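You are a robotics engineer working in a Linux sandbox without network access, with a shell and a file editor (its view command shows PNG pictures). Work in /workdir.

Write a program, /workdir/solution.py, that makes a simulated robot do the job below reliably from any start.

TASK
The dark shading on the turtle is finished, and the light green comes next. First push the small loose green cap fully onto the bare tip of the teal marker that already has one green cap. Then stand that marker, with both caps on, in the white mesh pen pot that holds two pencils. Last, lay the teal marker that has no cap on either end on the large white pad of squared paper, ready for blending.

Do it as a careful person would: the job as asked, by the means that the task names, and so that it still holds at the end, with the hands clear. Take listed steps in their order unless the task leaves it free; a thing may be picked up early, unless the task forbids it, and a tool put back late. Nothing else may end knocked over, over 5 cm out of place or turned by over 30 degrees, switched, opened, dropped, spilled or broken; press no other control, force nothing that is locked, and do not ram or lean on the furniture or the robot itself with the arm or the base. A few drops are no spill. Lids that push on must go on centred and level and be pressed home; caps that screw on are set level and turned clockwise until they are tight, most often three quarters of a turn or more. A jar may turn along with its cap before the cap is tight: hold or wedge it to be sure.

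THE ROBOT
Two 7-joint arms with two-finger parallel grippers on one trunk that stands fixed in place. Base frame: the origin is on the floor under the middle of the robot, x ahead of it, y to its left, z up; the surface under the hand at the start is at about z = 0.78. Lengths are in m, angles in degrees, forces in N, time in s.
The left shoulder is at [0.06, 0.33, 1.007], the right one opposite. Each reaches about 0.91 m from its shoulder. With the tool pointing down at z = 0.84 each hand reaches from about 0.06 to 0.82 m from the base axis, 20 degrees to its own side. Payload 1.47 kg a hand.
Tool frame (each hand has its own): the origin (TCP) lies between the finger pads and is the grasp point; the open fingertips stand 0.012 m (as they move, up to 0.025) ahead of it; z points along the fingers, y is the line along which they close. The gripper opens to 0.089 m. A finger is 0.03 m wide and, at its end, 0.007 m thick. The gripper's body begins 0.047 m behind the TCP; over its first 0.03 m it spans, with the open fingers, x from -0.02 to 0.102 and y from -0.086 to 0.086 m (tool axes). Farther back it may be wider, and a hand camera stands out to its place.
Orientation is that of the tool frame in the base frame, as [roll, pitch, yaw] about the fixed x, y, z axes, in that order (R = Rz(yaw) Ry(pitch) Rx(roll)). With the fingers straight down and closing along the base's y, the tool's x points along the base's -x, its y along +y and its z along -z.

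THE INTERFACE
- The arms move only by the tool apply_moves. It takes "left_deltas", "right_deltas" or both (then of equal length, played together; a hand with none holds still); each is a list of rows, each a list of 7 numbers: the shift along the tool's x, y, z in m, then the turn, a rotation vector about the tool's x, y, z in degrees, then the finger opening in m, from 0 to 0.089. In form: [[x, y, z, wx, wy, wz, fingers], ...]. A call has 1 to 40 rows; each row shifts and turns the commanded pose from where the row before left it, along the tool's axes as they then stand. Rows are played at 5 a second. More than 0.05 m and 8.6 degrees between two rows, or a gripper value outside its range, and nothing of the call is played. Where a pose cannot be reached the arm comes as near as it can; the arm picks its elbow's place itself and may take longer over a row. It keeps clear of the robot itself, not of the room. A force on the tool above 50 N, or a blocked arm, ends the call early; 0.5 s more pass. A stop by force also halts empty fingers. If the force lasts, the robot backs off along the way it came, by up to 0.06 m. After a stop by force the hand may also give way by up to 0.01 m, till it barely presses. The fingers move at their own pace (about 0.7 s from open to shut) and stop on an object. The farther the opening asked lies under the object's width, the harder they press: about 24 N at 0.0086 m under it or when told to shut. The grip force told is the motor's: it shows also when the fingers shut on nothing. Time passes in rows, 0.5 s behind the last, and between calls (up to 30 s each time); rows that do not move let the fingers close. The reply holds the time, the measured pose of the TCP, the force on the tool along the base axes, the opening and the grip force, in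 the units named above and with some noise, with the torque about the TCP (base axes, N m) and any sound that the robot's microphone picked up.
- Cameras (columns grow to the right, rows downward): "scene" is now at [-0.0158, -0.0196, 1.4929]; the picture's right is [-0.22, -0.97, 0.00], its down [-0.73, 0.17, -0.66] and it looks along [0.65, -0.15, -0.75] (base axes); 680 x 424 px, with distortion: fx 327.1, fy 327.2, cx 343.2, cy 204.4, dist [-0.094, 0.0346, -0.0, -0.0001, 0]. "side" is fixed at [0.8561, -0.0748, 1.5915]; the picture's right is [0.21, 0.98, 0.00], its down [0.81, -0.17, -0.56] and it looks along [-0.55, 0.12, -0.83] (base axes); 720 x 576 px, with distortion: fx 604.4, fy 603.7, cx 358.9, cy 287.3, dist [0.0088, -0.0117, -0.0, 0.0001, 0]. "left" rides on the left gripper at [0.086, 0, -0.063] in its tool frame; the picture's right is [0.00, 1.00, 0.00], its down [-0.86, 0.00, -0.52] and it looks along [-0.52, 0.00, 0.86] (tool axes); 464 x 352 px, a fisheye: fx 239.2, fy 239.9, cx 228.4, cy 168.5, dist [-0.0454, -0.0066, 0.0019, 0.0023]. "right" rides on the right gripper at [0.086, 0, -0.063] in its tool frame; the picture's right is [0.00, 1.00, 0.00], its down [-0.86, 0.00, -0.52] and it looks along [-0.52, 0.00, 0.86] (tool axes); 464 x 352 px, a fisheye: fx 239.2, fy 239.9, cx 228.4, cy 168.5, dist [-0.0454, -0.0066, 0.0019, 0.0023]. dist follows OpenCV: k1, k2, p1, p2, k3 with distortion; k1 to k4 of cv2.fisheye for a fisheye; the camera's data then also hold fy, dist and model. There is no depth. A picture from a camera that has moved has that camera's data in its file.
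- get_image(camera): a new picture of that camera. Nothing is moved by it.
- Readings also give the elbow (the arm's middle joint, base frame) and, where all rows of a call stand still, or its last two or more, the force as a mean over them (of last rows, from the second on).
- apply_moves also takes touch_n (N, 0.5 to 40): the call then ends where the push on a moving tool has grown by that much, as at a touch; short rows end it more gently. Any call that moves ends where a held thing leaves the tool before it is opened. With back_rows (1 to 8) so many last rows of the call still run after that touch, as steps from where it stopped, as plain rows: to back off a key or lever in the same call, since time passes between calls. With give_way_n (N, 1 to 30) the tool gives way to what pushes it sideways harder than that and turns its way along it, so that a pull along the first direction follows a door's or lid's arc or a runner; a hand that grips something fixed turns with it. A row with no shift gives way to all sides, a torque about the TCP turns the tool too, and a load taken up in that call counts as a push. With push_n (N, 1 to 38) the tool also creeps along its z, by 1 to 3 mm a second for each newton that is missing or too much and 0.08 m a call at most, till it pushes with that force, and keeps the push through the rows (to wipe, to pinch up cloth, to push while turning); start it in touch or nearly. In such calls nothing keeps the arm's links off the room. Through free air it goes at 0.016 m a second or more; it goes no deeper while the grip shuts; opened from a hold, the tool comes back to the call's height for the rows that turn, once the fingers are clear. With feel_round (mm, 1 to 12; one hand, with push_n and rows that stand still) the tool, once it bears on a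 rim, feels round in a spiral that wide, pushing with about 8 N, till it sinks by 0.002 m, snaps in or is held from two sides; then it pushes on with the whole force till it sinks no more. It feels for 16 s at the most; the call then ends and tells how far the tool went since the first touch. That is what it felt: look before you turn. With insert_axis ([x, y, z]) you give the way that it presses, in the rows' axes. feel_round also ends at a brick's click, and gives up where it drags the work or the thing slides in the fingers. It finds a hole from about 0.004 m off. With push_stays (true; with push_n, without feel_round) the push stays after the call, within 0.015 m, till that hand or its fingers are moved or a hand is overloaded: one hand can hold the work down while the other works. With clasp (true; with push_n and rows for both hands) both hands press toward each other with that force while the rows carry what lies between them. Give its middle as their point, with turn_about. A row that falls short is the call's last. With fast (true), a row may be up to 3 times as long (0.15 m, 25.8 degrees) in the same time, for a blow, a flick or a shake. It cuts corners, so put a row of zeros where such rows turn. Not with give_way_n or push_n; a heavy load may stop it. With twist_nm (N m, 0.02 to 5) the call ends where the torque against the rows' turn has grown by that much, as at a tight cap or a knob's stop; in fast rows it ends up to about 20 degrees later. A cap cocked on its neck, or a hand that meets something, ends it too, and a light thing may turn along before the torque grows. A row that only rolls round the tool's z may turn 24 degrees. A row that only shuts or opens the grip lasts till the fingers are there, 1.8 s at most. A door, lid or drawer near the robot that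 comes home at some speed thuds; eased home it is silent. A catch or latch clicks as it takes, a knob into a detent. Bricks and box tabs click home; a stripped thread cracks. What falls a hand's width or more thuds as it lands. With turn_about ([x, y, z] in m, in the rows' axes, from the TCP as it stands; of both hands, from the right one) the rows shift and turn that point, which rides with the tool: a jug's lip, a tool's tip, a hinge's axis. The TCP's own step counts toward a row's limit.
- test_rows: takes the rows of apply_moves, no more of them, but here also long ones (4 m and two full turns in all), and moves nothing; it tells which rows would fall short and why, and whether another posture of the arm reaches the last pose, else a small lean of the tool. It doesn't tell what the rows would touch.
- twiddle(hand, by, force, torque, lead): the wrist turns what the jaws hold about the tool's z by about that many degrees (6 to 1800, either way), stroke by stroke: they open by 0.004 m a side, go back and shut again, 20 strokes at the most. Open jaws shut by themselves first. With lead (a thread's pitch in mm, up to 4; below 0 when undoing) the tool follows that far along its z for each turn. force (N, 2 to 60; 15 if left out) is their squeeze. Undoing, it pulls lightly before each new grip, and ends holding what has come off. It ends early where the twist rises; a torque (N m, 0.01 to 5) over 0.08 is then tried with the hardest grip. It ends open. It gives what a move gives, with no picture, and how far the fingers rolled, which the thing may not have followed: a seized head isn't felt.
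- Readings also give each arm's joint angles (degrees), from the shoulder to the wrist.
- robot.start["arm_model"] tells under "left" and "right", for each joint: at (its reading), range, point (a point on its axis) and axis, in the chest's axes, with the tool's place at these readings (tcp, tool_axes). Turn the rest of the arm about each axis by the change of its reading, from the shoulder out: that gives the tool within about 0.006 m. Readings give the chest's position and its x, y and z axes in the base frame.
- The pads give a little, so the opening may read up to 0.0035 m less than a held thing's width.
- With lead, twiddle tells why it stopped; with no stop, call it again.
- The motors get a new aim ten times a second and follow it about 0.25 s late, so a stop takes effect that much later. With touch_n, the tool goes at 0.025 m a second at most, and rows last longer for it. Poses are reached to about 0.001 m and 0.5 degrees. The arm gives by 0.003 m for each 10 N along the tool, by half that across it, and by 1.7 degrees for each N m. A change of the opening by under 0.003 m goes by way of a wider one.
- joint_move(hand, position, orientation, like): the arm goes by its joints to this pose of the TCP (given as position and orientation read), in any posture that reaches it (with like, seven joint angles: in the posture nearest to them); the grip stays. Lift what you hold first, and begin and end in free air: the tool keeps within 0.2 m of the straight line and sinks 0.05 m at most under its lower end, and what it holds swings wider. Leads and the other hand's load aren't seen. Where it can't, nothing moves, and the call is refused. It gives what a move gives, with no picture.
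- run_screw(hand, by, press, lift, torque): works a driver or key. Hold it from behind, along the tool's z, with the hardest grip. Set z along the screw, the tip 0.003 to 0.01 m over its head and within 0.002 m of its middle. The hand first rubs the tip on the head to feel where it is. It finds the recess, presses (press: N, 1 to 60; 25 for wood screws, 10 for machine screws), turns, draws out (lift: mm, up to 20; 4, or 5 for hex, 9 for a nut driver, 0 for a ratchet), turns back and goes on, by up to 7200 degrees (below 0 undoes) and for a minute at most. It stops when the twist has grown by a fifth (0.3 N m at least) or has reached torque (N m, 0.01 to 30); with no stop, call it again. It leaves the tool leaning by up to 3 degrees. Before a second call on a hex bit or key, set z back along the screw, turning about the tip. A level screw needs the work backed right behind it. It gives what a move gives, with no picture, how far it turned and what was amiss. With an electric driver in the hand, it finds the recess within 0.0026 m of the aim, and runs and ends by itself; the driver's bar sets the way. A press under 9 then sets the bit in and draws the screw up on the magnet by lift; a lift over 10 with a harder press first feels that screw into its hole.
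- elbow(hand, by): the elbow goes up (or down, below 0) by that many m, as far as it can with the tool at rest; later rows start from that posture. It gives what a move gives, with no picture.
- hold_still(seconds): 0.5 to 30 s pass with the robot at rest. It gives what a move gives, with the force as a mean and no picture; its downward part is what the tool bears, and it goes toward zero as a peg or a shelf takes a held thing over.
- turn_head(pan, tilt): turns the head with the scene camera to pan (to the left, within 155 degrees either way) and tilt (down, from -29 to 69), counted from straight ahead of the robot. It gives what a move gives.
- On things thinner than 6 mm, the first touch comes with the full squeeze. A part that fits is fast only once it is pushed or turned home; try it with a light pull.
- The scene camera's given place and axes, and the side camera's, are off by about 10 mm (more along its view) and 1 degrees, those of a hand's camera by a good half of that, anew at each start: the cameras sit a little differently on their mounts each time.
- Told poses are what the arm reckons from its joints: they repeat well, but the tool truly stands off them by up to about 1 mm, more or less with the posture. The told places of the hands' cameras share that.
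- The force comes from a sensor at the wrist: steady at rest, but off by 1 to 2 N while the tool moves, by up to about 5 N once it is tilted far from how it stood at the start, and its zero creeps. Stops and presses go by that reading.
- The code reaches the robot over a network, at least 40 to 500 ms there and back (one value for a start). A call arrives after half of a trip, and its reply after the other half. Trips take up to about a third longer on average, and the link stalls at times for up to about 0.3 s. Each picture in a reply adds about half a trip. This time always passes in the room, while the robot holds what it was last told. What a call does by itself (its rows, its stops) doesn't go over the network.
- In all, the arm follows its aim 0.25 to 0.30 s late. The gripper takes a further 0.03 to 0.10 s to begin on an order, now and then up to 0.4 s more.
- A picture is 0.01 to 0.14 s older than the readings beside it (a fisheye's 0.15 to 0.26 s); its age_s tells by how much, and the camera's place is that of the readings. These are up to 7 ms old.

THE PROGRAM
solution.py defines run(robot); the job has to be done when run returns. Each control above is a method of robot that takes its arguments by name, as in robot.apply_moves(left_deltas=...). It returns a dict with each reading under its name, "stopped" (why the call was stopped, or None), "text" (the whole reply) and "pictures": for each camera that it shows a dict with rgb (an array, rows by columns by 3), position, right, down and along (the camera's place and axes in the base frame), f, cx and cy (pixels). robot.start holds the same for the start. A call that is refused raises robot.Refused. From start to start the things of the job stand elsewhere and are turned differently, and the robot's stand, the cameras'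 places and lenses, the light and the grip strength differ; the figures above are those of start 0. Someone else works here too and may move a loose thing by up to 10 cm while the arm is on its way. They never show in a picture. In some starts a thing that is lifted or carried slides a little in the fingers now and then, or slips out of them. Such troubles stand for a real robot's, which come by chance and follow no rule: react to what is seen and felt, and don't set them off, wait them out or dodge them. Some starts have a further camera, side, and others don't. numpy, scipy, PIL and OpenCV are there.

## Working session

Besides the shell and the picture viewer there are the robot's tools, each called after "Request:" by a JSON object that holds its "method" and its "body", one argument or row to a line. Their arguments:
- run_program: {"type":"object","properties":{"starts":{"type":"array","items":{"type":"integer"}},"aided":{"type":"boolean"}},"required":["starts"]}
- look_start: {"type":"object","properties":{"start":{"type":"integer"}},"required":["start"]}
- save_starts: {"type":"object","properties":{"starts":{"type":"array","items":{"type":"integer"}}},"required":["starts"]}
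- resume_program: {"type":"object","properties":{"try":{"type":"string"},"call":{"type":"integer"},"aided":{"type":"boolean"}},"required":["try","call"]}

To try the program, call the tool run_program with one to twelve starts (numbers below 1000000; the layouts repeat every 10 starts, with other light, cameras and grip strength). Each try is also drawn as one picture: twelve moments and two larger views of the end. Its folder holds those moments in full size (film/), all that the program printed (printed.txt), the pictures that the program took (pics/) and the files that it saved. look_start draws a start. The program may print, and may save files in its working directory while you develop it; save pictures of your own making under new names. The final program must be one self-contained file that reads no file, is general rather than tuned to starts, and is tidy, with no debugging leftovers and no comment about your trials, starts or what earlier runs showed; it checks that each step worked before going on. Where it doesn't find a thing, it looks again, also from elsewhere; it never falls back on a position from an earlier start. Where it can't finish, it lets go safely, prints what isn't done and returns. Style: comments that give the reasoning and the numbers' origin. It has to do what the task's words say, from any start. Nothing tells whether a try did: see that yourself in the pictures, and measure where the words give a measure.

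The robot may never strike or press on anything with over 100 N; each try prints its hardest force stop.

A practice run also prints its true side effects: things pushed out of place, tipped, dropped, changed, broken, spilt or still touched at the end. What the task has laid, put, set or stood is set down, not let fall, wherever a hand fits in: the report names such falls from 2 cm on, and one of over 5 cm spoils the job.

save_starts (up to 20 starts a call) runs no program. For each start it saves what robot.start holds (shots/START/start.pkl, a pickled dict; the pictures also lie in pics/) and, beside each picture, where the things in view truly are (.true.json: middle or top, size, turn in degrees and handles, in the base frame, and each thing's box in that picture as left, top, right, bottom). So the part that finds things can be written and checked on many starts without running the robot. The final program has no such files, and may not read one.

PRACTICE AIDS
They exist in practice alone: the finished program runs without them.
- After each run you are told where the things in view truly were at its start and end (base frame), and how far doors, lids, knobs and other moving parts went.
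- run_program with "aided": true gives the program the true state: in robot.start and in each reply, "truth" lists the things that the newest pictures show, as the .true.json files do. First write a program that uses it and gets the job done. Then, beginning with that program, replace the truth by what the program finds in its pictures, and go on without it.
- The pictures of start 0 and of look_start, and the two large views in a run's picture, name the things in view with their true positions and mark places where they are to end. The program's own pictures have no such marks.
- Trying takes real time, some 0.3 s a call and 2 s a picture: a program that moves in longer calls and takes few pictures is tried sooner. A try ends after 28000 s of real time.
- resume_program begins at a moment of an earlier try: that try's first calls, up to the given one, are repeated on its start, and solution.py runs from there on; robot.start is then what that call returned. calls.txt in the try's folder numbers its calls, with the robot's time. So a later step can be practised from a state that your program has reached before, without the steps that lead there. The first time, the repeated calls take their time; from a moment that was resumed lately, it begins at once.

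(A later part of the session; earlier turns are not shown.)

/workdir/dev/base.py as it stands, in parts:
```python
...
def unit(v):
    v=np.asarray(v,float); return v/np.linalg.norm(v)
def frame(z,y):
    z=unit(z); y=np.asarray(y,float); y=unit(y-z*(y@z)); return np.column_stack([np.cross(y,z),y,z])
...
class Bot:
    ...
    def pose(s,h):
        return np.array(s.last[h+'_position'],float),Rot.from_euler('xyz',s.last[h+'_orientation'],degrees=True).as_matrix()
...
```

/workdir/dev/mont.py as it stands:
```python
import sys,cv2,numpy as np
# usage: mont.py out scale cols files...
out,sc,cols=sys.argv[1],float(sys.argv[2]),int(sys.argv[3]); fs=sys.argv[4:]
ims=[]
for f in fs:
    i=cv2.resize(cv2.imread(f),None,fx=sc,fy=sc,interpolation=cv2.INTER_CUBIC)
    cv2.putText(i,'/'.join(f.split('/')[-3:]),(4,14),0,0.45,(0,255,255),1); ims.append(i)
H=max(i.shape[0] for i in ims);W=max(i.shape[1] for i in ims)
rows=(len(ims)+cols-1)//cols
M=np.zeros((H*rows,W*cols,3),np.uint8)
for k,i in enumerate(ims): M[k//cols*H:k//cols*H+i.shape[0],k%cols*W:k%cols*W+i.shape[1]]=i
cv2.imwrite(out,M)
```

Request:
{"method": "run_program", "body": {
  "starts": [0],
  "aided": true
}}

```text
start 0: the program ran to its end; ended at 49 s after 34 calls; force stops 0; side effects: marker dark is still touched; marker dark/cap is still touched; picture: runs/003_start0/film.png
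truly, at the start (base frame, m): dark green marker middle [0.622, 0.178, 0.786], turned -126.0 degrees; pen pot top [0.315, -0.197, 0.784], turned -129.0 degrees; light green marker middle [0.36, 0.115, 0.786], turned 0.0 degrees; grid paper pad middle [0.543, -0.082, 0.782], turned 90.0 degrees; pencil middle [0.308, -0.213, 0.857], turned -129.0 degrees; pencil middle [0.3, -0.207, 0.857], turned -129.0 degrees; pen pot middle [0.315, -0.197, 0.829], turned -129.0 degrees; dark green fine tip cap middle [0.559, 0.222, 0.787], turned 54.0 degrees; dark green brush tip cap middle [0.42, -0.08, 0.797], turned -90.0 degrees; white card panel middle [0.548, -0.295, 0.78], its own corners [[0.48, -0.25, 0.78], [0.483, -0.345, 0.78], [0.616, -0.34, 0.78], [0.613, -0.245, 0.78]], 100% lying open; turtle card strip middle [0.549, -0.115, 0.784], its own corners [[0.638, -0.178, 0.784], [0.512, -0.012, 0.784], [0.459, -0.051, 0.784], [0.585, -0.218, 0.784]], 100% lying open; thanks stamp middle [0.645, 0.335, 0.789], turned -82.0 degrees; green card strip middle [0.54, -0.41, 0.78], its own corners [[0.488, -0.375, 0.78], [0.483, -0.435, 0.78], [0.592, -0.445, 0.78], [0.597, -0.385, 0.78]], 100% lying open; stamp scrubber middle [0.525, 0.44, 0.786], turned -88.0 degrees; flower stamp middle [0.65, 0.425, 0.789], turned -100.0 degrees; turtle stamp middle [0.744, 0.071, 0.789], turned -40.0 degrees
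truly, at the end (base frame, m): dark green marker middle [0.45, 0.092, 0.908], turned -180.0 degrees; pen pot top [0.315, -0.197, 0.784], turned -129.0 degrees; light green marker middle [0.36, 0.115, 0.786], turned 0.0 degrees; grid paper pad middle [0.543, -0.082, 0.782], turned 90.0 degrees; dark green brush tip cap middle [0.45, 0.008, 0.991], turned -90.0 degrees; dark green fine tip cap middle [0.449, 0.147, 0.854], turned 0.0 degrees; turtle card strip middle [0.549, -0.115, 0.784], its own corners [[0.638, -0.178, 0.784], [0.512, -0.012, 0.784], [0.459, -0.051, 0.784], [0.585, -0.218, 0.784]], 100% lying open; pencil middle [0.3, -0.207, 0.857], turned -129.0 degrees; pencil middle [0.308, -0.213, 0.857], turned -129.0 degrees; pen pot middle [0.315, -0.197, 0.829], turned -129.0 degrees; turtle stamp middle [0.744, 0.071, 0.789], turned -40.0 degrees; thanks stamp middle [0.645, 0.335, 0.789], turned -82.0 degrees; stamp scrubber middle [0.525, 0.44, 0.786], turned -88.0 degrees; white card panel middle [0.548, -0.295, 0.78], its own corners [[0.48, -0.25, 0.78], [0.483, -0.345, 0.78], [0.616, -0.34, 0.78], [0.613, -0.245, 0.78]], 100% lying open; black ink pad lid middle [0.765, 0.305, 0.794], turned -86.0 degrees; black ink pad middle [0.765, 0.305, 0.787], turned -86.0 degrees
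truly, parts that move: spray button slides from 0 (shut) to 6 (open) mm: -0 at the start, -0 to -0 on the way, -0 at the end
31.8 []
right goal [ 0.42 -0.08  0.82] err mm [ 0.1  0.1 -0.6] deg 0.22 stop None F [0.1, 0.7, -0.6] w 0.0396 q [72.9, 9.8, -37.9, 134.5, 9.4, 37.9, -152.1] t 33.5 []
right goal [ 0.42 -0.08  0.82] err mm [ 0.2  0.  -0.4] deg 0.32 stop None F [0.0, 0.6, 0.0] w 0.0137 q [72.8, 9.8, -37.9, 134.6, 9.4, 37.9, -152.0] t 35.2 []
time_s: 35.2
left_position: [0.6305, 0.172, 0.9001]
left_orientation: [-179.9, 0.0, -36.0]
left_ft_force: [-0.4, -0.3, -0.4]
left_mean force: [-0.23, -0.34, -0.13]
left_torque: [0.04, -0.06, 0.0]
left_gripper_width: 0.0132
left_grasp_force: 23.8
left_joint angles: [56.5, 39.1, -54.4, 90.5, 33.5, 68.0, -40.8]
left_elbow: [0.2108, 0.1801, 1.2149]
right_position: [0.4202, -0.08, 0.8196]
right_orientation: [-179.9, 0.3, 180.0]
right_ft_force: [0.0, 0.6, 0.0]
right_mean force: [-0.01, 0.45, -0.07]
right_torque: [-0.1, 0.0, 0.0]
right_gripper_width: 0.0137
right_grasp_force: 23.6
right_joint angles: [72.8, 9.8, -37.9, 134.6, 9.4, 37.9, -152.0]
right_elbow: [0.1181, -0.2529, 1.2891]
right joints allow a turn about the tool's z of: [360.0, -20.0]
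chest position: [0.0, -0.0001, 1.0069]
chest axes: [[1.0, 0.0, 0.0], [0.0, 1.0, 0.0], [0.0, 0.0, 1.0]]
head pan, tilt: [-12.8, 48.5]
right goal [ 0.42 -0.08  1.  ] err mm [-0.4 -0.5 -0.3] deg 0.22 stop None F [-0.4, -0.2, -0.5] w 0.0137 q [71.9, -9.0, -34.9, 119.5, -5.8, 67.8, -140.5] t 37.9 []
right goal [ 0.45   -0.0419  1.0419] err mm [ 0.4 -0.8 -0.3] deg 0.14 stop None F [0.0, -1.4, -0.3] w 0.0137 q [85.4, -23.8, -57.1, 130.2, 28.6, 44.3, -170.5] t 40.3 []
left goal [0.45   0.1791 0.9298] err mm [-0.1 -0.2  0.3] deg 0.32 stop None F [-0.1, 0.3, -0.1] w 0.0132 q [82.2, -14.3, -58.2, 131.0, -14.6, 57.4, -57.5] t 42.5 []
left goal [0.45   0.0991 0.9298] err mm [ 0.3 -0.4  0.3] deg 0.13 stop None F [0.1, 0.2, -0.5] w 0.0132 q [99.1, -39.8, -80.4, 142.2, 7.1, 30.8, -79.4] t 44.5 []
right goal [ 0.45   -0.0066  1.0066] err mm [ 0.3 -0.8 -0.2] deg 0.1 stop None F [0.0, -1.4, -0.7] w 0.0137 q [103.2, -24.1, -70.0, 131.5, 27.3, 35.4, -169.4] t 47.5 []
[{'name': 'dark green marker', 'centre': [0.45, 0.092, 0.908], 'size': [0.013, 0.013, 0.118], 'yaw': -180.0, 'tilt': 45, 'foot_top_z': [0.862, 0.954]}, {'name': 'dark green brush tip cap', 'centre': [0.45, 0.008, 0.991], 'size': [0.014, 0.013, 0.035], 'yaw': -90.0, 'tilt': 45, 'foot_top_z': [0.974, 1.008]}, {'name': 'dark green fine tip cap', 'centre': [0.449, 0.147, 0.854], 'size': [0.014, 0.013, 0.035], 'yaw': 0.0, 'tilt': 135, 'foot_top_z': [0.837, 0.871]}]
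```

```bash
cd /workdir; grep goal runs/003_start0/printed.txt | head -14; ls runs/003_start0/pics/*.png; python3 dev/mont.py v/a.png 1.5 2 $(ls runs/003_start0/pics/*.png | tail -4)
```

```text
left goal [0.45 0.25 0.83] err mm [ 0.4  0.1 -0.1] deg 0.22 stop None F [0.0, 0.0, -0.1] w 0.0396 q [77.1, -0.6, -65.6, 142.5, -0.9, 37.6, -168.0] t 1.9 []
left goal [0.45 0.25 0.79] err mm [-0.4 -0.3 14.4] deg 0.32 stop stopped in row 15 (left hand): the force on the tool changed by as much as was asked; the commanded pose now lies on the row's line, as far along as the tool got F [-0.5, -0.1, 0.1] w 0.0396 q [65.7, 5.9, -53.4, 143.4, 8.6, 33.3, -175.0] t 5.6 []
left goal [0.45 0.25 0.83] err mm [0.4 0.2 0. ] deg 0.36 stop None F [-0.2, -0.6, 0.1] w 0.0247 q [66.6, -0.2, -55.0, 142.3, -0.2, 38.0, -168.0] t 7.0 []
left goal [0.45 0.25 0.79] err mm [ 0.4  0.6 15.3] deg 0.36 stop stopped in row 14 (left hand): the force on the tool changed by as much as was asked; the commanded pose now lies on the row's line, as far along as the tool got F [-0.3, 0.1, 0.3] w 0.0247 q [65.1, 5.9, -53.0, 143.0, 8.6, 33.9, -174.6] t 10.6 []
left goal [0.45 0.25 0.83] err mm [-0.7 -0.2  0. ] deg 0.1 stop None F [-0.6, -0.2, 0.2] w 0.0115 q [66.0, -0.6, -54.4, 142.6, -0.8, 37.7, -167.8] t 12.0 []
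left goal [0.45 0.25 0.79] err mm [-0.9 -0.4 15.5] deg 0.1 stop stopped in row 14 (left hand): the force on the tool changed by as much as was asked; the commanded pose now lies on the row's line, as far along as the tool got F [-0.1, 0.1, 0.1] w 0.0115 q [64.9, 5.4, -52.6, 143.5, 7.8, 33.5, -174.1] t 15.6 []
left goal [0.45 0.25 0.9 ] err mm [1.  0.5 0.3] deg 0.17 stop None F [-0.2, -0.1, -0.1] w 0.0396 q [62.6, -13.3, -49.8, 137.7, -12.9, 51.5, -158.3] t 16.9 []
left goal [0.6301 0.1721 0.9   ] err mm [ 0.9 -0.4  0.7] deg 0.22 stop None F [-0.4, 0.1, -0.4] w 0.0396 q [56.6, 39.2, -54.6, 90.4, 33.6, 68.1, -40.6] t 21.5 []
left goal [0.6301 0.1721 0.85  ] err mm [ 0.5 -0.1  0.2] deg 0.1 stop None F [0.0, -0.5, 0.1] w 0.0396 q [55.0, 42.2, -51.0, 93.6, 36.1, 62.2, -42.4] t 22.8 []
left goal [0.6301 0.1721 0.807 ] err mm [ 1.  -0.  -0.1] deg 0.0 stop None F [-0.5, -0.6, -0.1] w 0.0396 q [53.9, 46.1, -48.8, 94.8, 39.7, 57.9, -44.3] t 24.8 []
left goal [0.6301 0.1721 0.807 ] err mm [ 0.9 -0.4  0. ] deg 0.0 stop None F [-0.3, -0.4, 0.2] w 0.0132 q [54.0, 46.1, -48.8, 94.9, 39.8, 57.9, -44.3] t 26.5 []
left goal [0.6301 0.1721 0.9   ] err mm [ 0.3 -0.1  0.8] deg 0.1 stop None F [-0.5, -0.3, -0.3] w 0.0132 q [56.6, 39.0, -54.5, 90.6, 33.5, 68.0, -40.8] t 28.2 []
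right goal [ 0.42 -0.08  1.03] err mm [ 0.2 -0.3 -0.3] deg 0.3 stop None F [0.0, -0.4, 0.0] w 0.0396 q [72.6, -9.7, -35.0, 115.1, -6.1, 73.0, -140.1] t 30.1 []
right goal [ 0.42 -0.08  0.86] err mm [ 0.3 -0.5  0.3] deg 0.25 stop None F [0.0, -0.1, 0.4] w 0.0396 q [69.7, 3.5, -35.1, 132.7, 2.5, 44.4, -147.0] t 31.8 []
runs/003_start0/pics/000_left.png
runs/003_start0/pics/000_right.png
runs/003_start0/pics/000_scene.png
runs/003_start0/pics/000_side.png
runs/003_start0/pics/014_left.png
runs/003_start0/pics/016_left.png
runs/003_start0/pics/020_left.png
runs/003_start0/pics/025_right.png
runs/003_start0/pics/029_right.png
runs/003_start0/pics/034_left.png
runs/003_start0/pics/035_right.png
runs/003_start0/pics/036_scene.png
runs/003_start0/pics/037_side.png
runs/003_start0/pics/039_left.png
runs/003_start0/pics/040_right.png
runs/003_start0/pics/041_scene.png
runs/003_start0/pics/042_side.png
```

View /workdir/v/a.png

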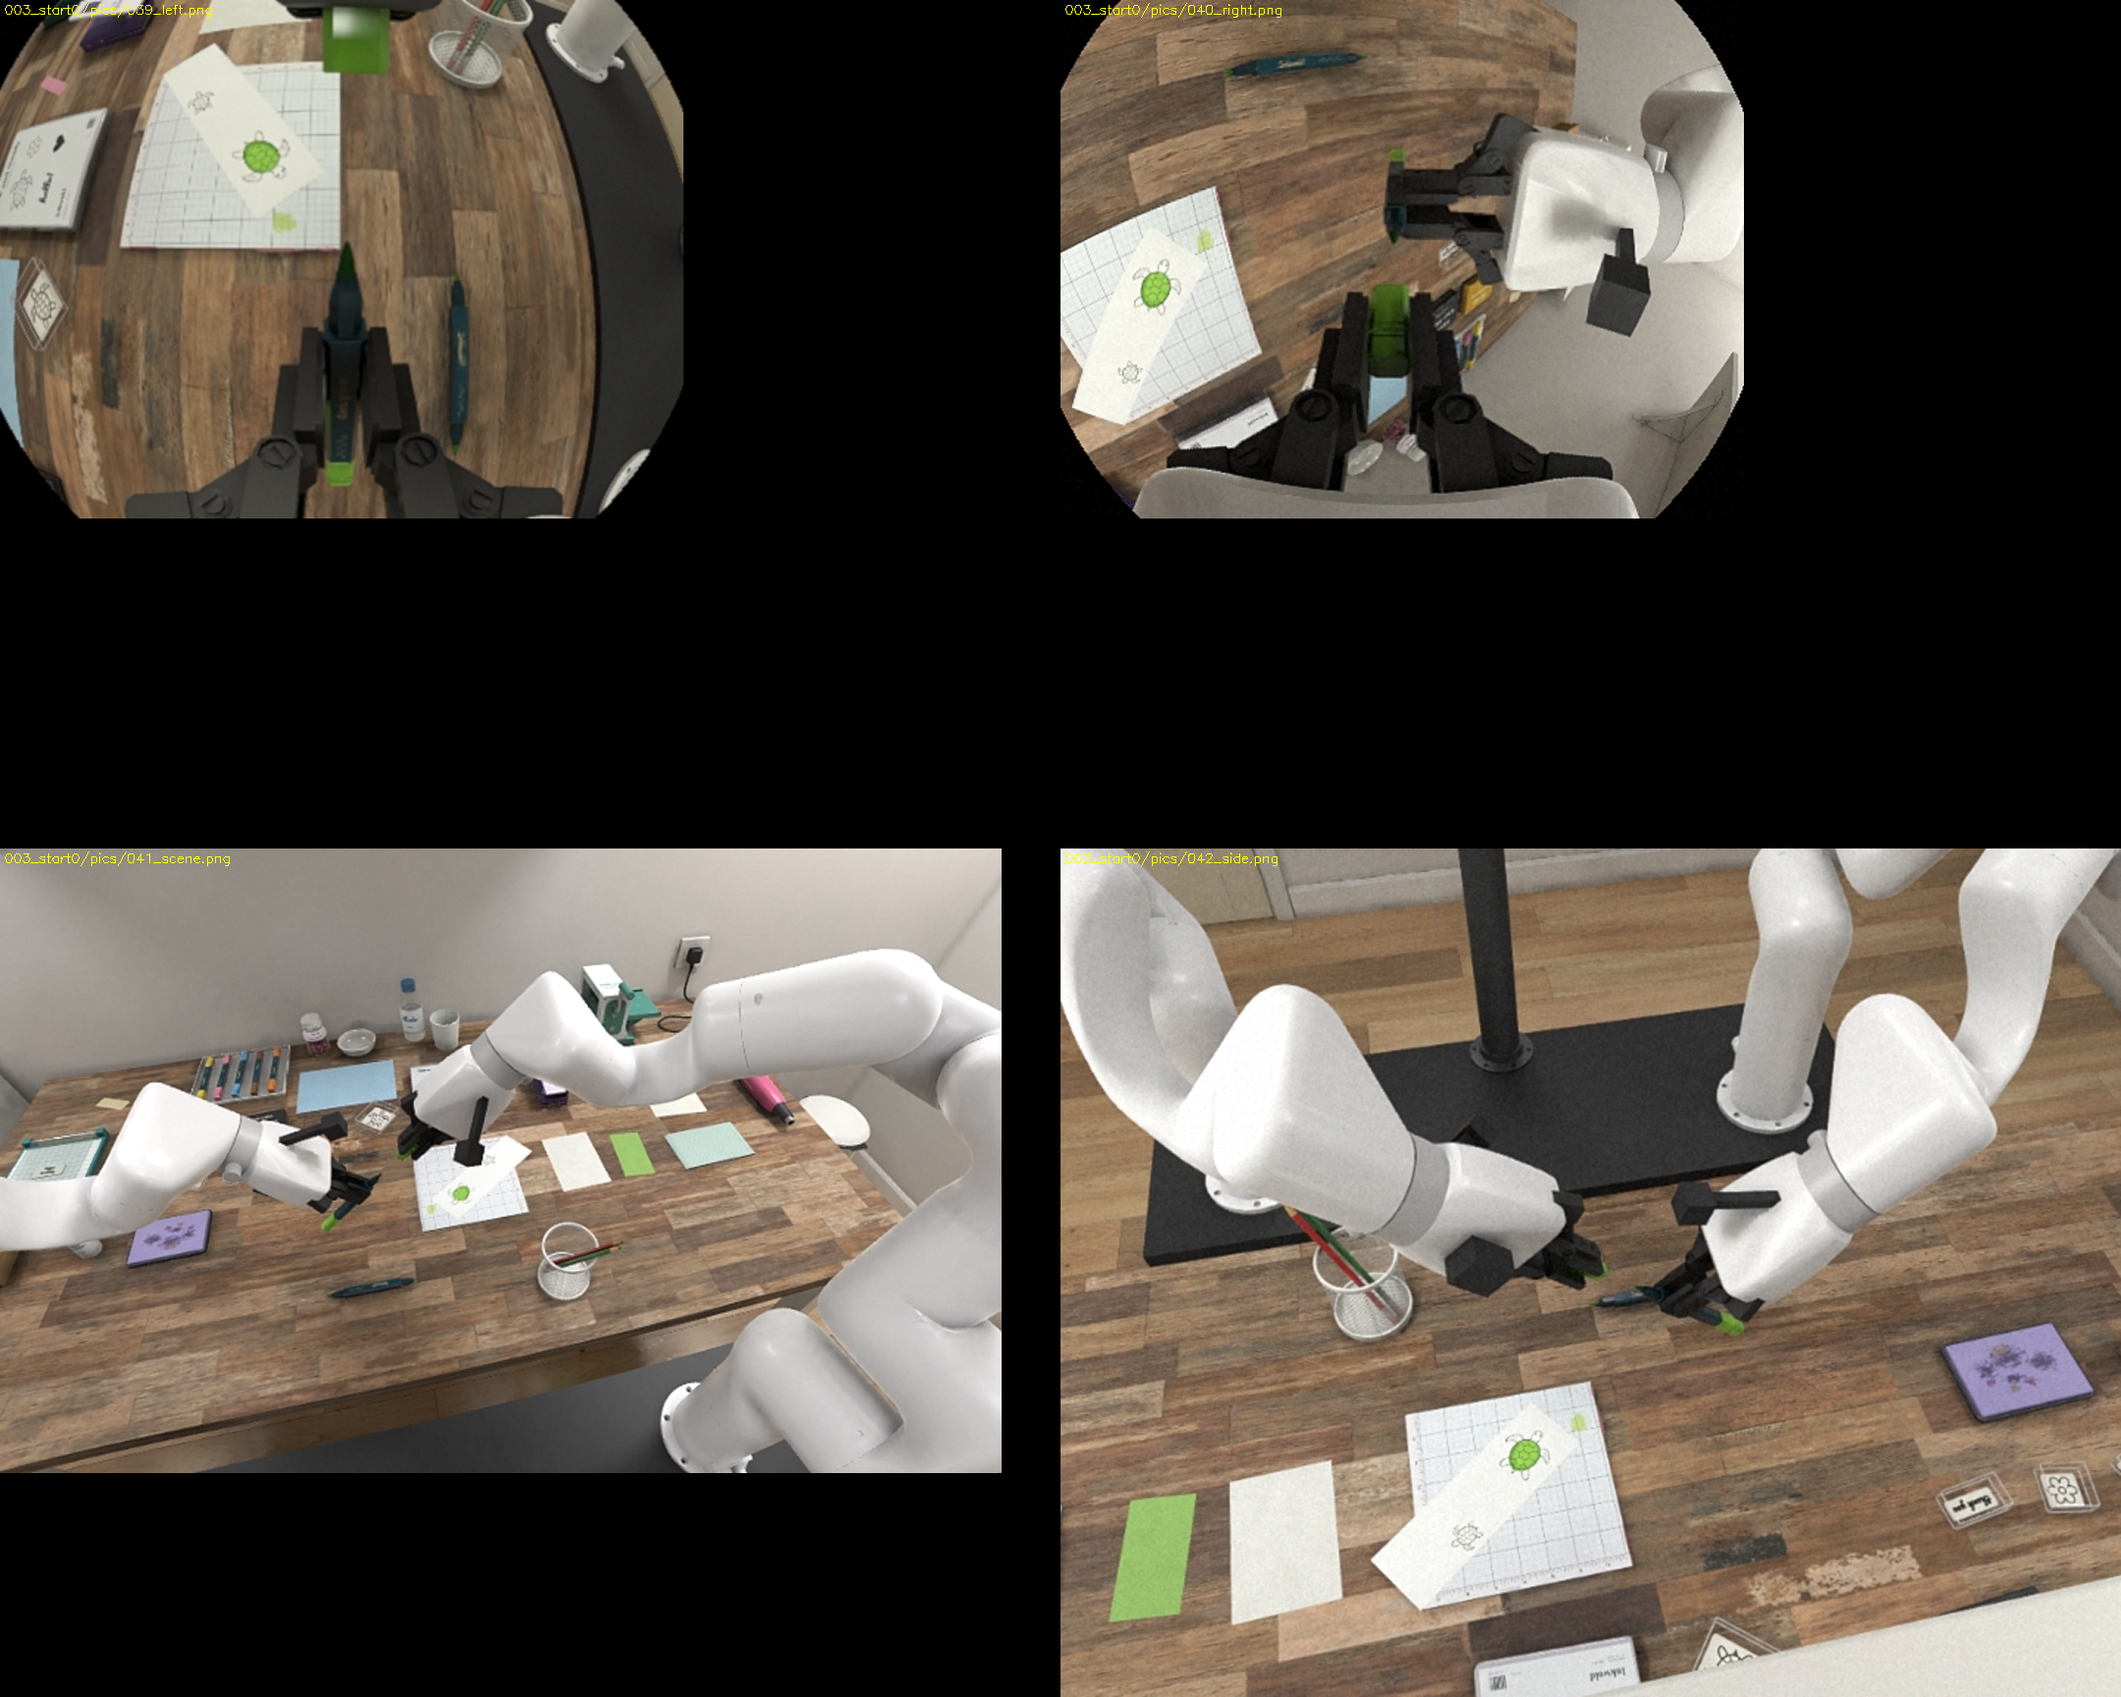

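```bash
cd /workdir; cat > dev/e3.py <<'EOF'
def run(robot):
    b=Bot(robot); b.grip={'left':0.0,'right':0.0}
    M=np.array([0.45,0.05,0.95]); a=unit([0,-1,1])
    RR=frame(-a,[0,1,1]); 
    pR=lambda gap: M+a*(0.04+gap)
    b.cmd['right']=(pR(0.04),RR)
    for gap in [0.032,0.026,0.02,0.016,0.012,0.010,0.008,0.006,0.004,0.003,0.002,0.001,0,-0.001,-0.002,-0.003,-0.004,-0.005,-0.006,-0.007,-0.008,-0.009,-0.010,-0.012,-0.014]:
        rows=b.rows('right',pR(gap),RR,step=0.002); rows+= [[0]*7]*3
        r=b.last=robot.apply_moves(right_deltas=rows); b.cmd['right']=(pR(gap),RR)
        p,R=b.pose('right'); pl,Rl=b.pose('left')
        print(gap,'R',np.round(RR.T@(p-pR(0))*1e3,1),'L',np.round(RR.T@(pl-M)*1e3,1),'FR',np.round(RR.T@r['right_ft_force'],1),'FL',np.round(RR.T@r['left_ft_force'],1),r['stopped'],[ (k,r[k]) for k in r if 'sound' in k or 'hear' in k or 'mic' in k], [l for l in r['text'].split('\n') if not l.startswith(('left','right','chest','head','time'))])
        if gap in (0.032,0.02,0.004,0,-0.004,-0.014):
            robot.get_image(camera='right'); q=robot.get_image(camera='left')
            T={t['name']:np.array(t['centre']) for t in q['truth'] if 'dark' in t['name']}
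            print({k:np.round(RR.T@(v-M)*1e3,1) for k,v in T.items()})
        if abs((RR.T@r['right_ft_force'])[2])>30: break
    robot.get_image(camera='left')
    p=b.cmd['right'][0]
    for k in range(1,16):
        rows=b.rows('right',p+a*0.001*k,RR,step=0.002); rows+= [[0]*7]*3
        r=b.last=robot.apply_moves(right_deltas=rows); b.cmd['right']=(p+a*0.001*k,RR)
        pp,R=b.pose('right'); pl,Rl=b.pose('left')
        print('pull',k,'R',np.round(RR.T@(pp-pR(0))*1e3,1),'L',np.round(RR.T@(pl-M)*1e3,1),'FR',np.round(RR.T@r['right_ft_force'],1),[l for l in r['text'].split('\n') if not l.startswith(('left','right','chest','head','time'))])
    robot.get_image(camera='left')
EOF
cat dev/base.py dev/e3.py > solution.py
```

```text
(no output)
```

Request:
{"method": "resume_program", "body": {
  "try": "003_start0",
  "call": 34,
  "aided": true
}}

```text
start 0: the program ran to its end; ended at 118 s after 54 calls; force stops 0; side effects: marker dark is still touched; marker dark/cap is still touched; picture: runs/004_start0/film.png
truly, at the start (base frame, m): dark green marker middle [0.622, 0.178, 0.786], turned -126.0 degrees; pen pot top [0.315, -0.197, 0.784], turned -129.0 degrees; light green marker middle [0.36, 0.115, 0.786], turned 0.0 degrees; grid paper pad middle [0.543, -0.082, 0.782], turned 90.0 degrees; pencil middle [0.308, -0.213, 0.857], turned -129.0 degrees; pencil middle [0.3, -0.207, 0.857], turned -129.0 degrees; pen pot middle [0.315, -0.197, 0.829], turned -129.0 degrees; dark green fine tip cap middle [0.559, 0.222, 0.787], turned 54.0 degrees; dark green brush tip cap middle [0.42, -0.08, 0.797], turned -90.0 degrees; white card panel middle [0.548, -0.295, 0.78], its own corners [[0.48, -0.25, 0.78], [0.483, -0.345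, 0.78], [0.616, -0.34, 0.78], [0.613, -0.245, 0.78]], 100% lying open; turtle card strip middle [0.549, -0.115, 0.784], its own corners [[0.638, -0.178, 0.784], [0.512, -0.012, 0.784], [0.459, -0.051, 0.784], [0.585, -0.218, 0.784]], 100% lying open; thanks stamp middle [0.645, 0.335, 0.789], turned -82.0 degrees; green card strip middle [0.54, -0.41, 0.78], its own corners [[0.488, -0.375, 0.78], [0.483, -0.435, 0.78], [0.592, -0.445, 0.78], [0.597, -0.385, 0.78]], 100% lying open; stamp scrubber middle [0.525, 0.44, 0.786], turned -88.0 degrees; flower stamp middle [0.65, 0.425, 0.789], turned -100.0 degrees; turtle stamp middle [0.744, 0.071, 0.789], turned -40.0 degrees
truly, at the end (base frame, m): dark green marker middle [0.45, 0.092, 0.908], turned -180.0 degrees; pen pot top [0.315, -0.197, 0.784], turned -129.0 degrees; light green marker middle [0.36, 0.115, 0.786], turned 0.0 degrees; grid paper pad middle [0.543, -0.082, 0.782], turned 90.0 degrees; dark green brush tip cap middle [0.449, 0.037, 0.963], turned -90.0 degrees; dark green fine tip cap middle [0.449, 0.147, 0.854], turned 0.0 degrees; turtle card strip middle [0.549, -0.115, 0.784], its own corners [[0.638, -0.178, 0.784], [0.512, -0.012, 0.784], [0.459, -0.051, 0.784], [0.585, -0.218, 0.784]], 100% lying open; pencil middle [0.3, -0.207, 0.857], turned -129.0 degrees; pencil middle [0.308, -0.213, 0.857], turned -129.0 degrees; pen pot middle [0.315, -0.197, 0.829], turned -129.0 degrees; turtle stamp middle [0.744, 0.071, 0.789], turned -40.0 degrees; thanks stamp middle [0.645, 0.335, 0.789], turned -82.0 degrees; stamp scrubber middle [0.525, 0.44, 0.786], turned -88.0 degrees; white card panel middle [0.548, -0.295, 0.78], its own corners [[0.48, -0.25, 0.78], [0.483, -0.345, 0.78], [0.616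, -0.34, 0.78], [0.613, -0.245, 0.78]], 100% lying open; black ink pad lid middle [0.765, 0.305, 0.794], turned -86.0 degrees; turtle stamp case lid middle [0.789, -0.079, 0.794], turned to -0.0 degrees (shut 0.0, open 178.0)
truly, parts that move: spray button slides from 0 (shut) to 6 (open) mm: -0 at the start, -0 to -0 on the way, -0 at the end; turtle stamp case lid turns from 0 (shut) to 178 (open) degrees: -0 at the start, -0 to -0 on the way, -0 at the end
 136.5])}
-0.001 R [0.  0.  1.1] L [-0.8 20.8 48.8] FR [ 0.  -0.8 -0.6] FL [ 0.3 -0.3  0.1] None [] []
-0.002 R [ 0.  -0.1  1. ] L [-0.8 20.8 48.8] FR [ 0.  -0.9 -0.8] FL [ 0.1 -0.3  0.3] None [] []
-0.003 R [ 0.3 -0.3  2.9] L [-0.8 20.9 48.9] FR [ 0.2 -1.1 -0.6] FL [ 0.3 -0.4  0.3] None [] []
-0.004 R [ 0.  -0.4  4.1] L [-0.8 20.8 48.8] FR [ 0.1 -1.  -0.4] FL [ 0.1 -0.3  0.1] None [] []
{'dark green marker': array([ 0. ,  0. , 59.4]), 'dark green brush tip cap': array([  0. ,   0. , -14.1]), 'dark green fine tip cap': array([  1. ,   0.7, 136.5])}
-0.005 R [ 0.  -0.4  4.1] L [-0.8 20.9 48.9] FR [ 0.  -1.1 -0.5] FL [ 0.1 -0.5 -0.1] None [] []
-0.006 R [ 0.5 -0.3  5.6] L [-0.8 20.8 48.8] FR [ 0.2 -0.6 -0.5] FL [ 0.3 -0.6  0.4] None [] []
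-0.007 R [ 0.5 -0.3  7.2] L [-0.8 20.8 48.8] FR [ 0.2 -0.8 -0.6] FL [ 0.2 -0.6 -0. ] None [] []
-0.008 R [ 0.5 -0.3  7.2] L [-0.8 20.8 48.8] FR [ 0.5 -0.8 -0.5] FL [ 0.4 -0.3 -0.1] None [] []
-0.009 R [ 0.5 -0.2  8.8] L [-0.8 20.9 48.9] FR [ 0.3 -0.7 -0.3] FL [ 0.5 -0.4  0. ] None [] []
-0.01 R [ 0.2 -0.4 10.4] L [-0.8 20.8 48.8] FR [ 0.1 -0.8 -0.4] FL [ 0.7 -0.3 -0.1] None [] []
-0.012 R [ 0.1 -0.2 11.5] L [-0.8 20.8 48.8] FR [ 0.1 -1.2 -0.4] FL [ 0.7 -0.6 -0.2] None [] []
-0.014 R [ 0.8 -0.2 13.1] L [-0.8 20.8 48.8] FR [ 0.  -0.8 -0.4] FL [ 0.6 -0.6 -0.1] None [] []
{'dark green marker': array([ 0. ,  0. , 59.4]), 'dark green brush tip cap': array([ 1. , -0.7, -4.9]), 'dark green fine tip cap': array([  1. ,   0.7, 136.5])}
pull 1 R [ 0.8 -0.1 13.1] L [-0.8 20.8 48.8] FR [ 0.1 -0.6 -0.4] []
pull 2 R [-0.1 -0.3 11.6] L [-0.8 20.8 48.8] FR [ 0.  -0.8 -0.6] []
pull 3 R [ 0.1 -0.2 10.2] L [-0.8 20.8 48.8] FR [ 0.4 -1.  -0.4] []
pull 4 R [ 0.1 -0.2 10.2] L [-0.8 20.8 48.8] FR [ 0.3 -0.8 -0.6] []
pull 5 R [ 0.4 -0.3  9. ] L [-0.8 20.8 48.8] FR [ 0.3 -0.8 -0.5] []
pull 6 R [ 0.7 -0.2  7.5] L [-0.8 20.8 48.8] FR [ 0.  -0.8 -0.4] []
pull 7 R [ 0.6 -0.2  7.5] L [-0.8 20.8 48.8] FR [ 0.2 -1.  -0.4] []
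pull 8 R [ 0.4 -0.4  5.6] L [-0.8 20.8 48.8] FR [ 0.  -0.7 -0.3] []
pull 9 R [0.5 0.3 5.1] L [-0.8 20.8 48.8] FR [ 0.  -1.1 -0.4] []
pull 10 R [0.3 0.1 3.6] L [-0.8 20.8 48.8] FR [ 0.2 -0.9 -0.2] []
pull 11 R [ 0.6 -0.5  2.9] L [-0.8 20.8 48.8] FR [ 0.2 -0.9 -0.2] []
pull 12 R [0.9 0.1 2.2] L [-0.8 20.8 48.8] FR [ 0.2 -1.3 -0.4] []
pull 13 R [ 0.  -0.1  0.5] L [-0.8 20.8 48.8] FR [ 0.3 -1.3 -0.5] []
pull 14 R [ 0.3 -0.7 -0. ] L [-0.8 20.8 48.8] FR [ 0.2 -1.1 -0.6] []
pull 15 R [ 0.3  0.1 -0.7] L [-0.8 20.8 48.8] FR [ 0.4 -1.1 -0.8] []
```

```bash
cd /workdir; python3 dev/mont.py v/a.png 1.3 3 $(ls runs/004_start0/pics/*left.png | tail -7 | sed -n '1p;3p;6p') $(ls runs/004_start0/pics/*right.png | tail -6 | sed -n '1p;3p;6p'); sed -i 's/for gap in \[0.032.*\]:/for gap in [0.02,0,-0.01,-0.014]+[-0.001*k for k in range(15,40)]:/; s/if gap in (0.032.*):/if gap in (-0.014,) or abs((RR.T@r["right_ft_force"])[2])>10:/' dev/e3.py; cat dev/base.py dev/e3.py > solution.py
```

```text
(no output)
```

View /workdir/v/a.png

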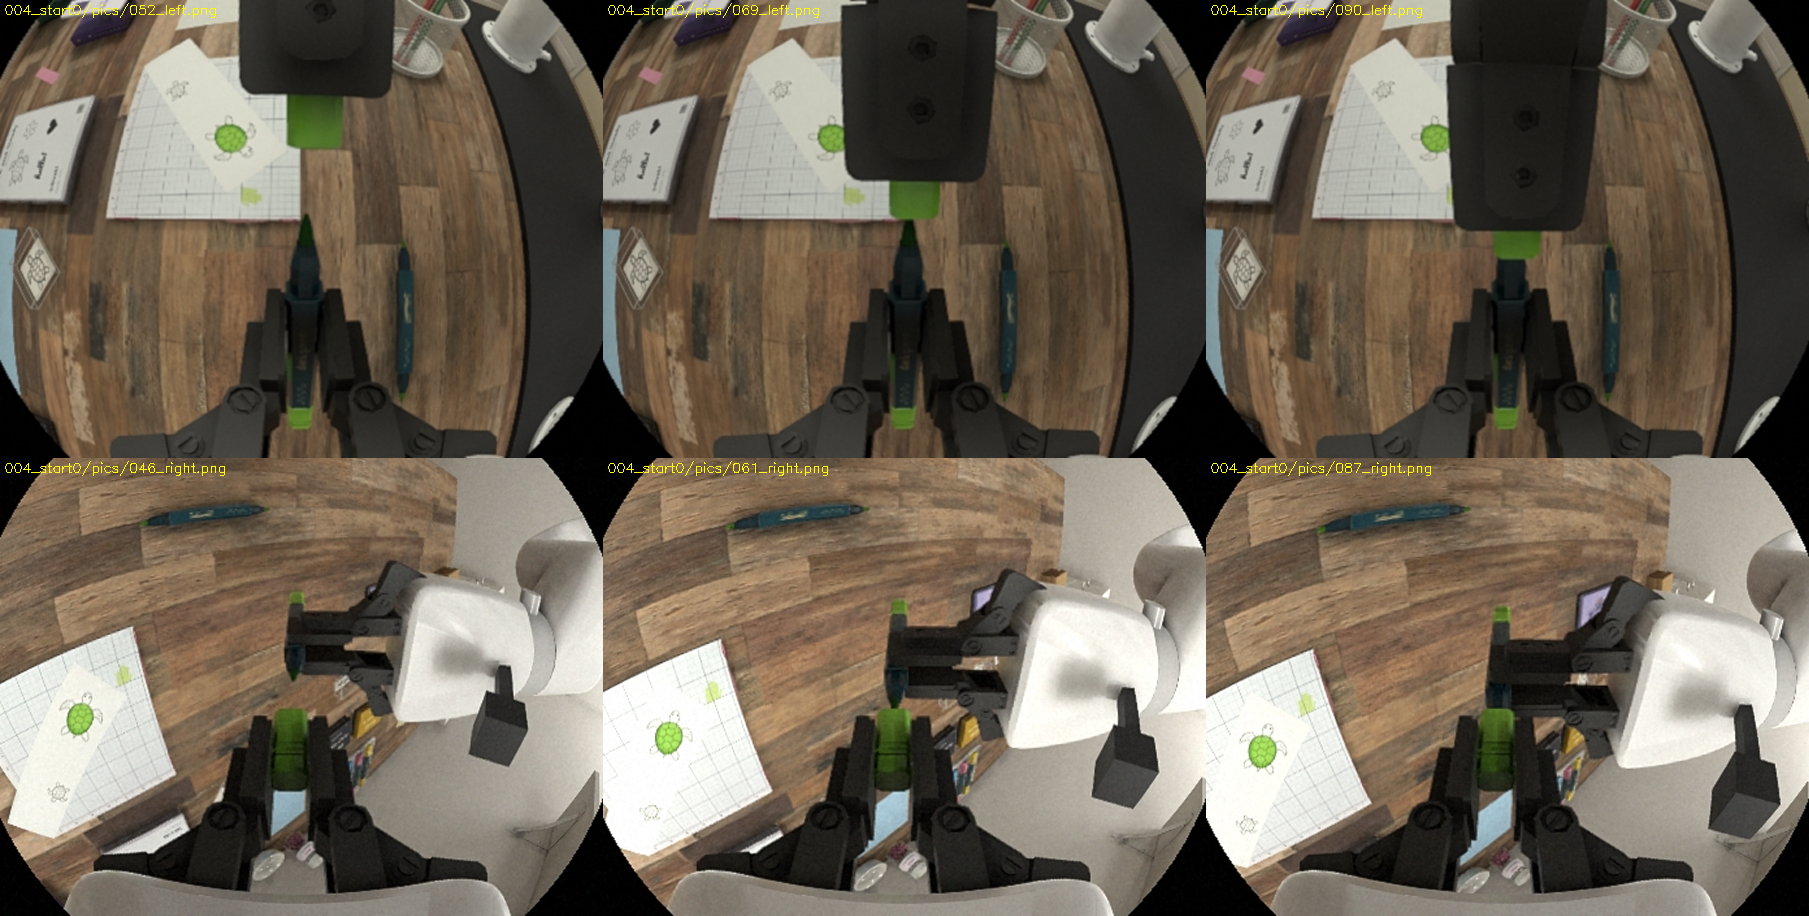

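Request:
{"method": "resume_program", "body": {
  "try": "003_start0",
  "call": 34,
  "aided": true
}}

```text
start 0: the program ran to its end; ended at 123 s after 50 calls; force stops 0; side effects: marker dark is still touched; marker dark/cap is still touched; picture: runs/005_start0/film.png
truly, at the start (base frame, m): dark green marker middle [0.622, 0.178, 0.786], turned -126.0 degrees; pen pot top [0.315, -0.197, 0.784], turned -129.0 degrees; light green marker middle [0.36, 0.115, 0.786], turned 0.0 degrees; grid paper pad middle [0.543, -0.082, 0.782], turned 90.0 degrees; pencil middle [0.308, -0.213, 0.857], turned -129.0 degrees; pencil middle [0.3, -0.207, 0.857], turned -129.0 degrees; pen pot middle [0.315, -0.197, 0.829], turned -129.0 degrees; dark green fine tip cap middle [0.559, 0.222, 0.787], turned 54.0 degrees; dark green brush tip cap middle [0.42, -0.08, 0.797], turned -90.0 degrees; white card panel middle [0.548, -0.295, 0.78], its own corners [[0.48, -0.25, 0.78], [0.483, -0.345, 0.78], [0.616, -0.34, 0.78], [0.613, -0.245, 0.78]], 100% lying open; turtle card strip middle [0.549, -0.115, 0.784], its own corners [[0.638, -0.178, 0.784], [0.512, -0.012, 0.784], [0.459, -0.051, 0.784], [0.585, -0.218, 0.784]], 100% lying open; thanks stamp middle [0.645, 0.335, 0.789], turned -82.0 degrees; green card strip middle [0.54, -0.41, 0.78], its own corners [[0.488, -0.375, 0.78], [0.483, -0.435, 0.78], [0.592, -0.445, 0.78], [0.597, -0.385, 0.78]], 100% lying open; stamp scrubber middle [0.525, 0.44, 0.786], turned -88.0 degrees; flower stamp middle [0.65, 0.425, 0.789], turned -100.0 degrees; turtle stamp middle [0.744, 0.071, 0.789], turned -40.0 degrees
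truly, at the end (base frame, m): dark green marker middle [0.45, 0.092, 0.907], turned -180.0 degrees; pen pot top [0.315, -0.197, 0.784], turned -129.0 degrees; light green marker middle [0.36, 0.115, 0.786], turned 0.0 degrees; grid paper pad middle [0.543, -0.082, 0.782], turned 90.0 degrees; dark green brush tip cap middle [0.449, 0.054, 0.946], turned -90.0 degrees; dark green fine tip cap middle [0.449, 0.147, 0.854], turned 0.0 degrees; turtle card strip middle [0.549, -0.115, 0.784], its own corners [[0.638, -0.178, 0.784], [0.512, -0.012, 0.784], [0.459, -0.051, 0.784], [0.585, -0.218, 0.784]], 100% lying open; pencil middle [0.3, -0.207, 0.857], turned -129.0 degrees; pen pot middle [0.315, -0.197, 0.829], turned -129.0 degrees; pencil middle [0.308, -0.213, 0.857], turned -129.0 degrees; turtle stamp middle [0.744, 0.071, 0.789], turned -40.0 degrees; thanks stamp middle [0.645, 0.335, 0.789], turned -82.0 degrees; stamp scrubber middle [0.525, 0.44, 0.786], turned -88.0 degrees; white card panel middle [0.548, -0.295, 0.78], its own corners [[0.48, -0.25, 0.78], [0.483, -0.345, 0.78], [0.616, -0.34, 0.78], [0.613, -0.245, 0.78]], 100% lying open; turtle stamp case lid middle [0.789, -0.079, 0.794], turned to -0.0 degrees (shut 0.0, open 178.0); black ink pad lid middle [0.765, 0.305, 0.794], turned -86.0 degrees
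truly, parts that move: turtle stamp case lid turns from 0 (shut) to 178 (open) degrees: -0 at the start, -0 to -0 on the way, -0 at the end
 -0.1] None [] []
-0.027 R [ 0.2 -0.1 26. ] L [-0.6 20.6 48.9] FR [-0.1 -0.9 -0.4] FL [ 0.4 -0.4 -0.1] None [] []
-0.028 R [-0.1 -0.2 27.3] L [-0.6 20.6 48.9] FR [-0.2 -0.8 -0.5] FL [ 0.  -0.7  0. ] None [] []
-0.029 R [ 0.3 -0.3 29. ] L [-0.5 20.7 48.9] FR [-0.7 -0.8 -0.4] FL [ 0.7 -0.3 -0. ] None [] []
-0.03 R [ 0.3 -0.3 29. ] L [-0.5 20.7 49. ] FR [-0.5 -0.6 -0.5] FL [ 0.9 -0.5 -0.1] None [] []
-0.031 R [-0.1 -0.4 30.2] L [-0.6 20.7 49. ] FR [ 0.  -0.8 -0.8] FL [ 0.6 -0.2  0.4] None [] []
-0.032 R [ 0.3 -0.4 30.9] L [-0.2 20.8 49.4] FR [-0.6 -0.8 -3. ] FL [ 1.5 -0.1  2.5] None [] []
-0.033 R [ 0.1 -0.1 31.6] L [-0.5 21.  49.7] FR [-0.1 -0.8 -4. ] FL [1.1 0.1 3.3] None [] []
-0.034 R [ 0.1 -0.4 32. ] L [-0.5 20.9 50.4] FR [-0.6 -1.1 -5.4] FL [ 1.1 -0.4  4.6] None [] []
-0.035 R [-0.2 -0.2 32.9] L [-0.7 21.1 51.3] FR [-0.1 -0.9 -6.6] FL [0.6 0.1 5.9] None [] []
-0.036000000000000004 R [-0.6  0.  33.4] L [-1.  21.2 51.8] FR [ 0.2 -1.3 -7.6] FL [0.2 0.1 6.5] None [] []
-0.037 R [-1.3 -0.2 34.1] L [-1.2 21.  52.3] FR [ 0.8 -0.8 -8.7] FL [-0.1 -0.5  8. ] None [] []
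-0.038 R [-1.3 -0.4 34.6] L [-1.1 20.9 52.6] FR [ 0.5 -0.6 -9.5] FL [ 0.3 -0.6  8.8] None [] []
-0.039 R [-1.1  0.  35.5] L [-1.3 21.3 52.8] FR [  0.6  -1.3 -10.3] FL [-0.2  0.3  9.5] None [('heard', 'snap')] ['heard: snap']
{'dark green marker': array([ 0. ,  0.7, 64.3]), 'dark green brush tip cap': array([-1., -0., 17.]), 'dark green fine tip cap': array([  0. ,   2.1, 140.7])}
pull 1 R [-0.8 -0.3 34.9] L [-0.9 21.1 52.2] FR [ 0.7 -1.1 -8.3] []
pull 2 R [-0.7  0.  34.1] L [-0.7 21.3 51.4] FR [-0.2 -1.5 -7. ] []
pull 3 R [-0.8  0.  33.5] L [-0.8 21.3 51. ] FR [ 0.  -1.3 -6.3] []
pull 4 R [-0.7 -0.1 33.4] L [-0.8 21.3 50.7] FR [ 0.1 -1.4 -5.7] []
pull 5 R [-0.2 -0.4 32.7] L [-0.6 20.9 50.2] FR [-0.7 -0.8 -4.5] []
pull 6 R [ 0.2 -0.1 31.9] L [-0.3 20.7 49.3] FR [-0.7 -1.3 -3.3] []
pull 7 R [-0.1 -0.1 31.6] L [-0.5 20.7 49. ] FR [-0.6 -1.2 -1.1] []
pull 8 R [ 0.  -0.6 31.1] L [-0.3 20.7 48.4] FR [-1.  -0.8  1.3] []
pull 9 R [ 0.1 -0.6 30.5] L [-0.2 20.6 47.9] FR [-1.  -0.9  2.8] []
pull 10 R [ 0.2 -0.5 30.3] L [-0.1 20.6 47.7] FR [-1.2 -1.   3.1] []
pull 11 R [ 0.5 -0.6 29.7] L [ 0.1 20.7 47.2] FR [-1.7 -1.1  4.5] []
pull 12 R [ 0.9 -0.8 28.8] L [ 0.5 20.2 46.4] FR [-2.4 -0.4  5.9] []
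pull 13 R [ 0.6 -0.6 28.7] L [ 0.3 20.4 46.3] FR [-2.  -0.2  6. ] []
pull 14 R [ 0.  -0.1 24.9] L [-0.5 20.9 49.1] FR [ 0.3 -1.1 -0.2] ['heard: pop']
pull 15 R [ 0.2  0.3 23.6] L [-0.4 20.8 49.1] FR [-0.2 -1.1 -0.7] []
```

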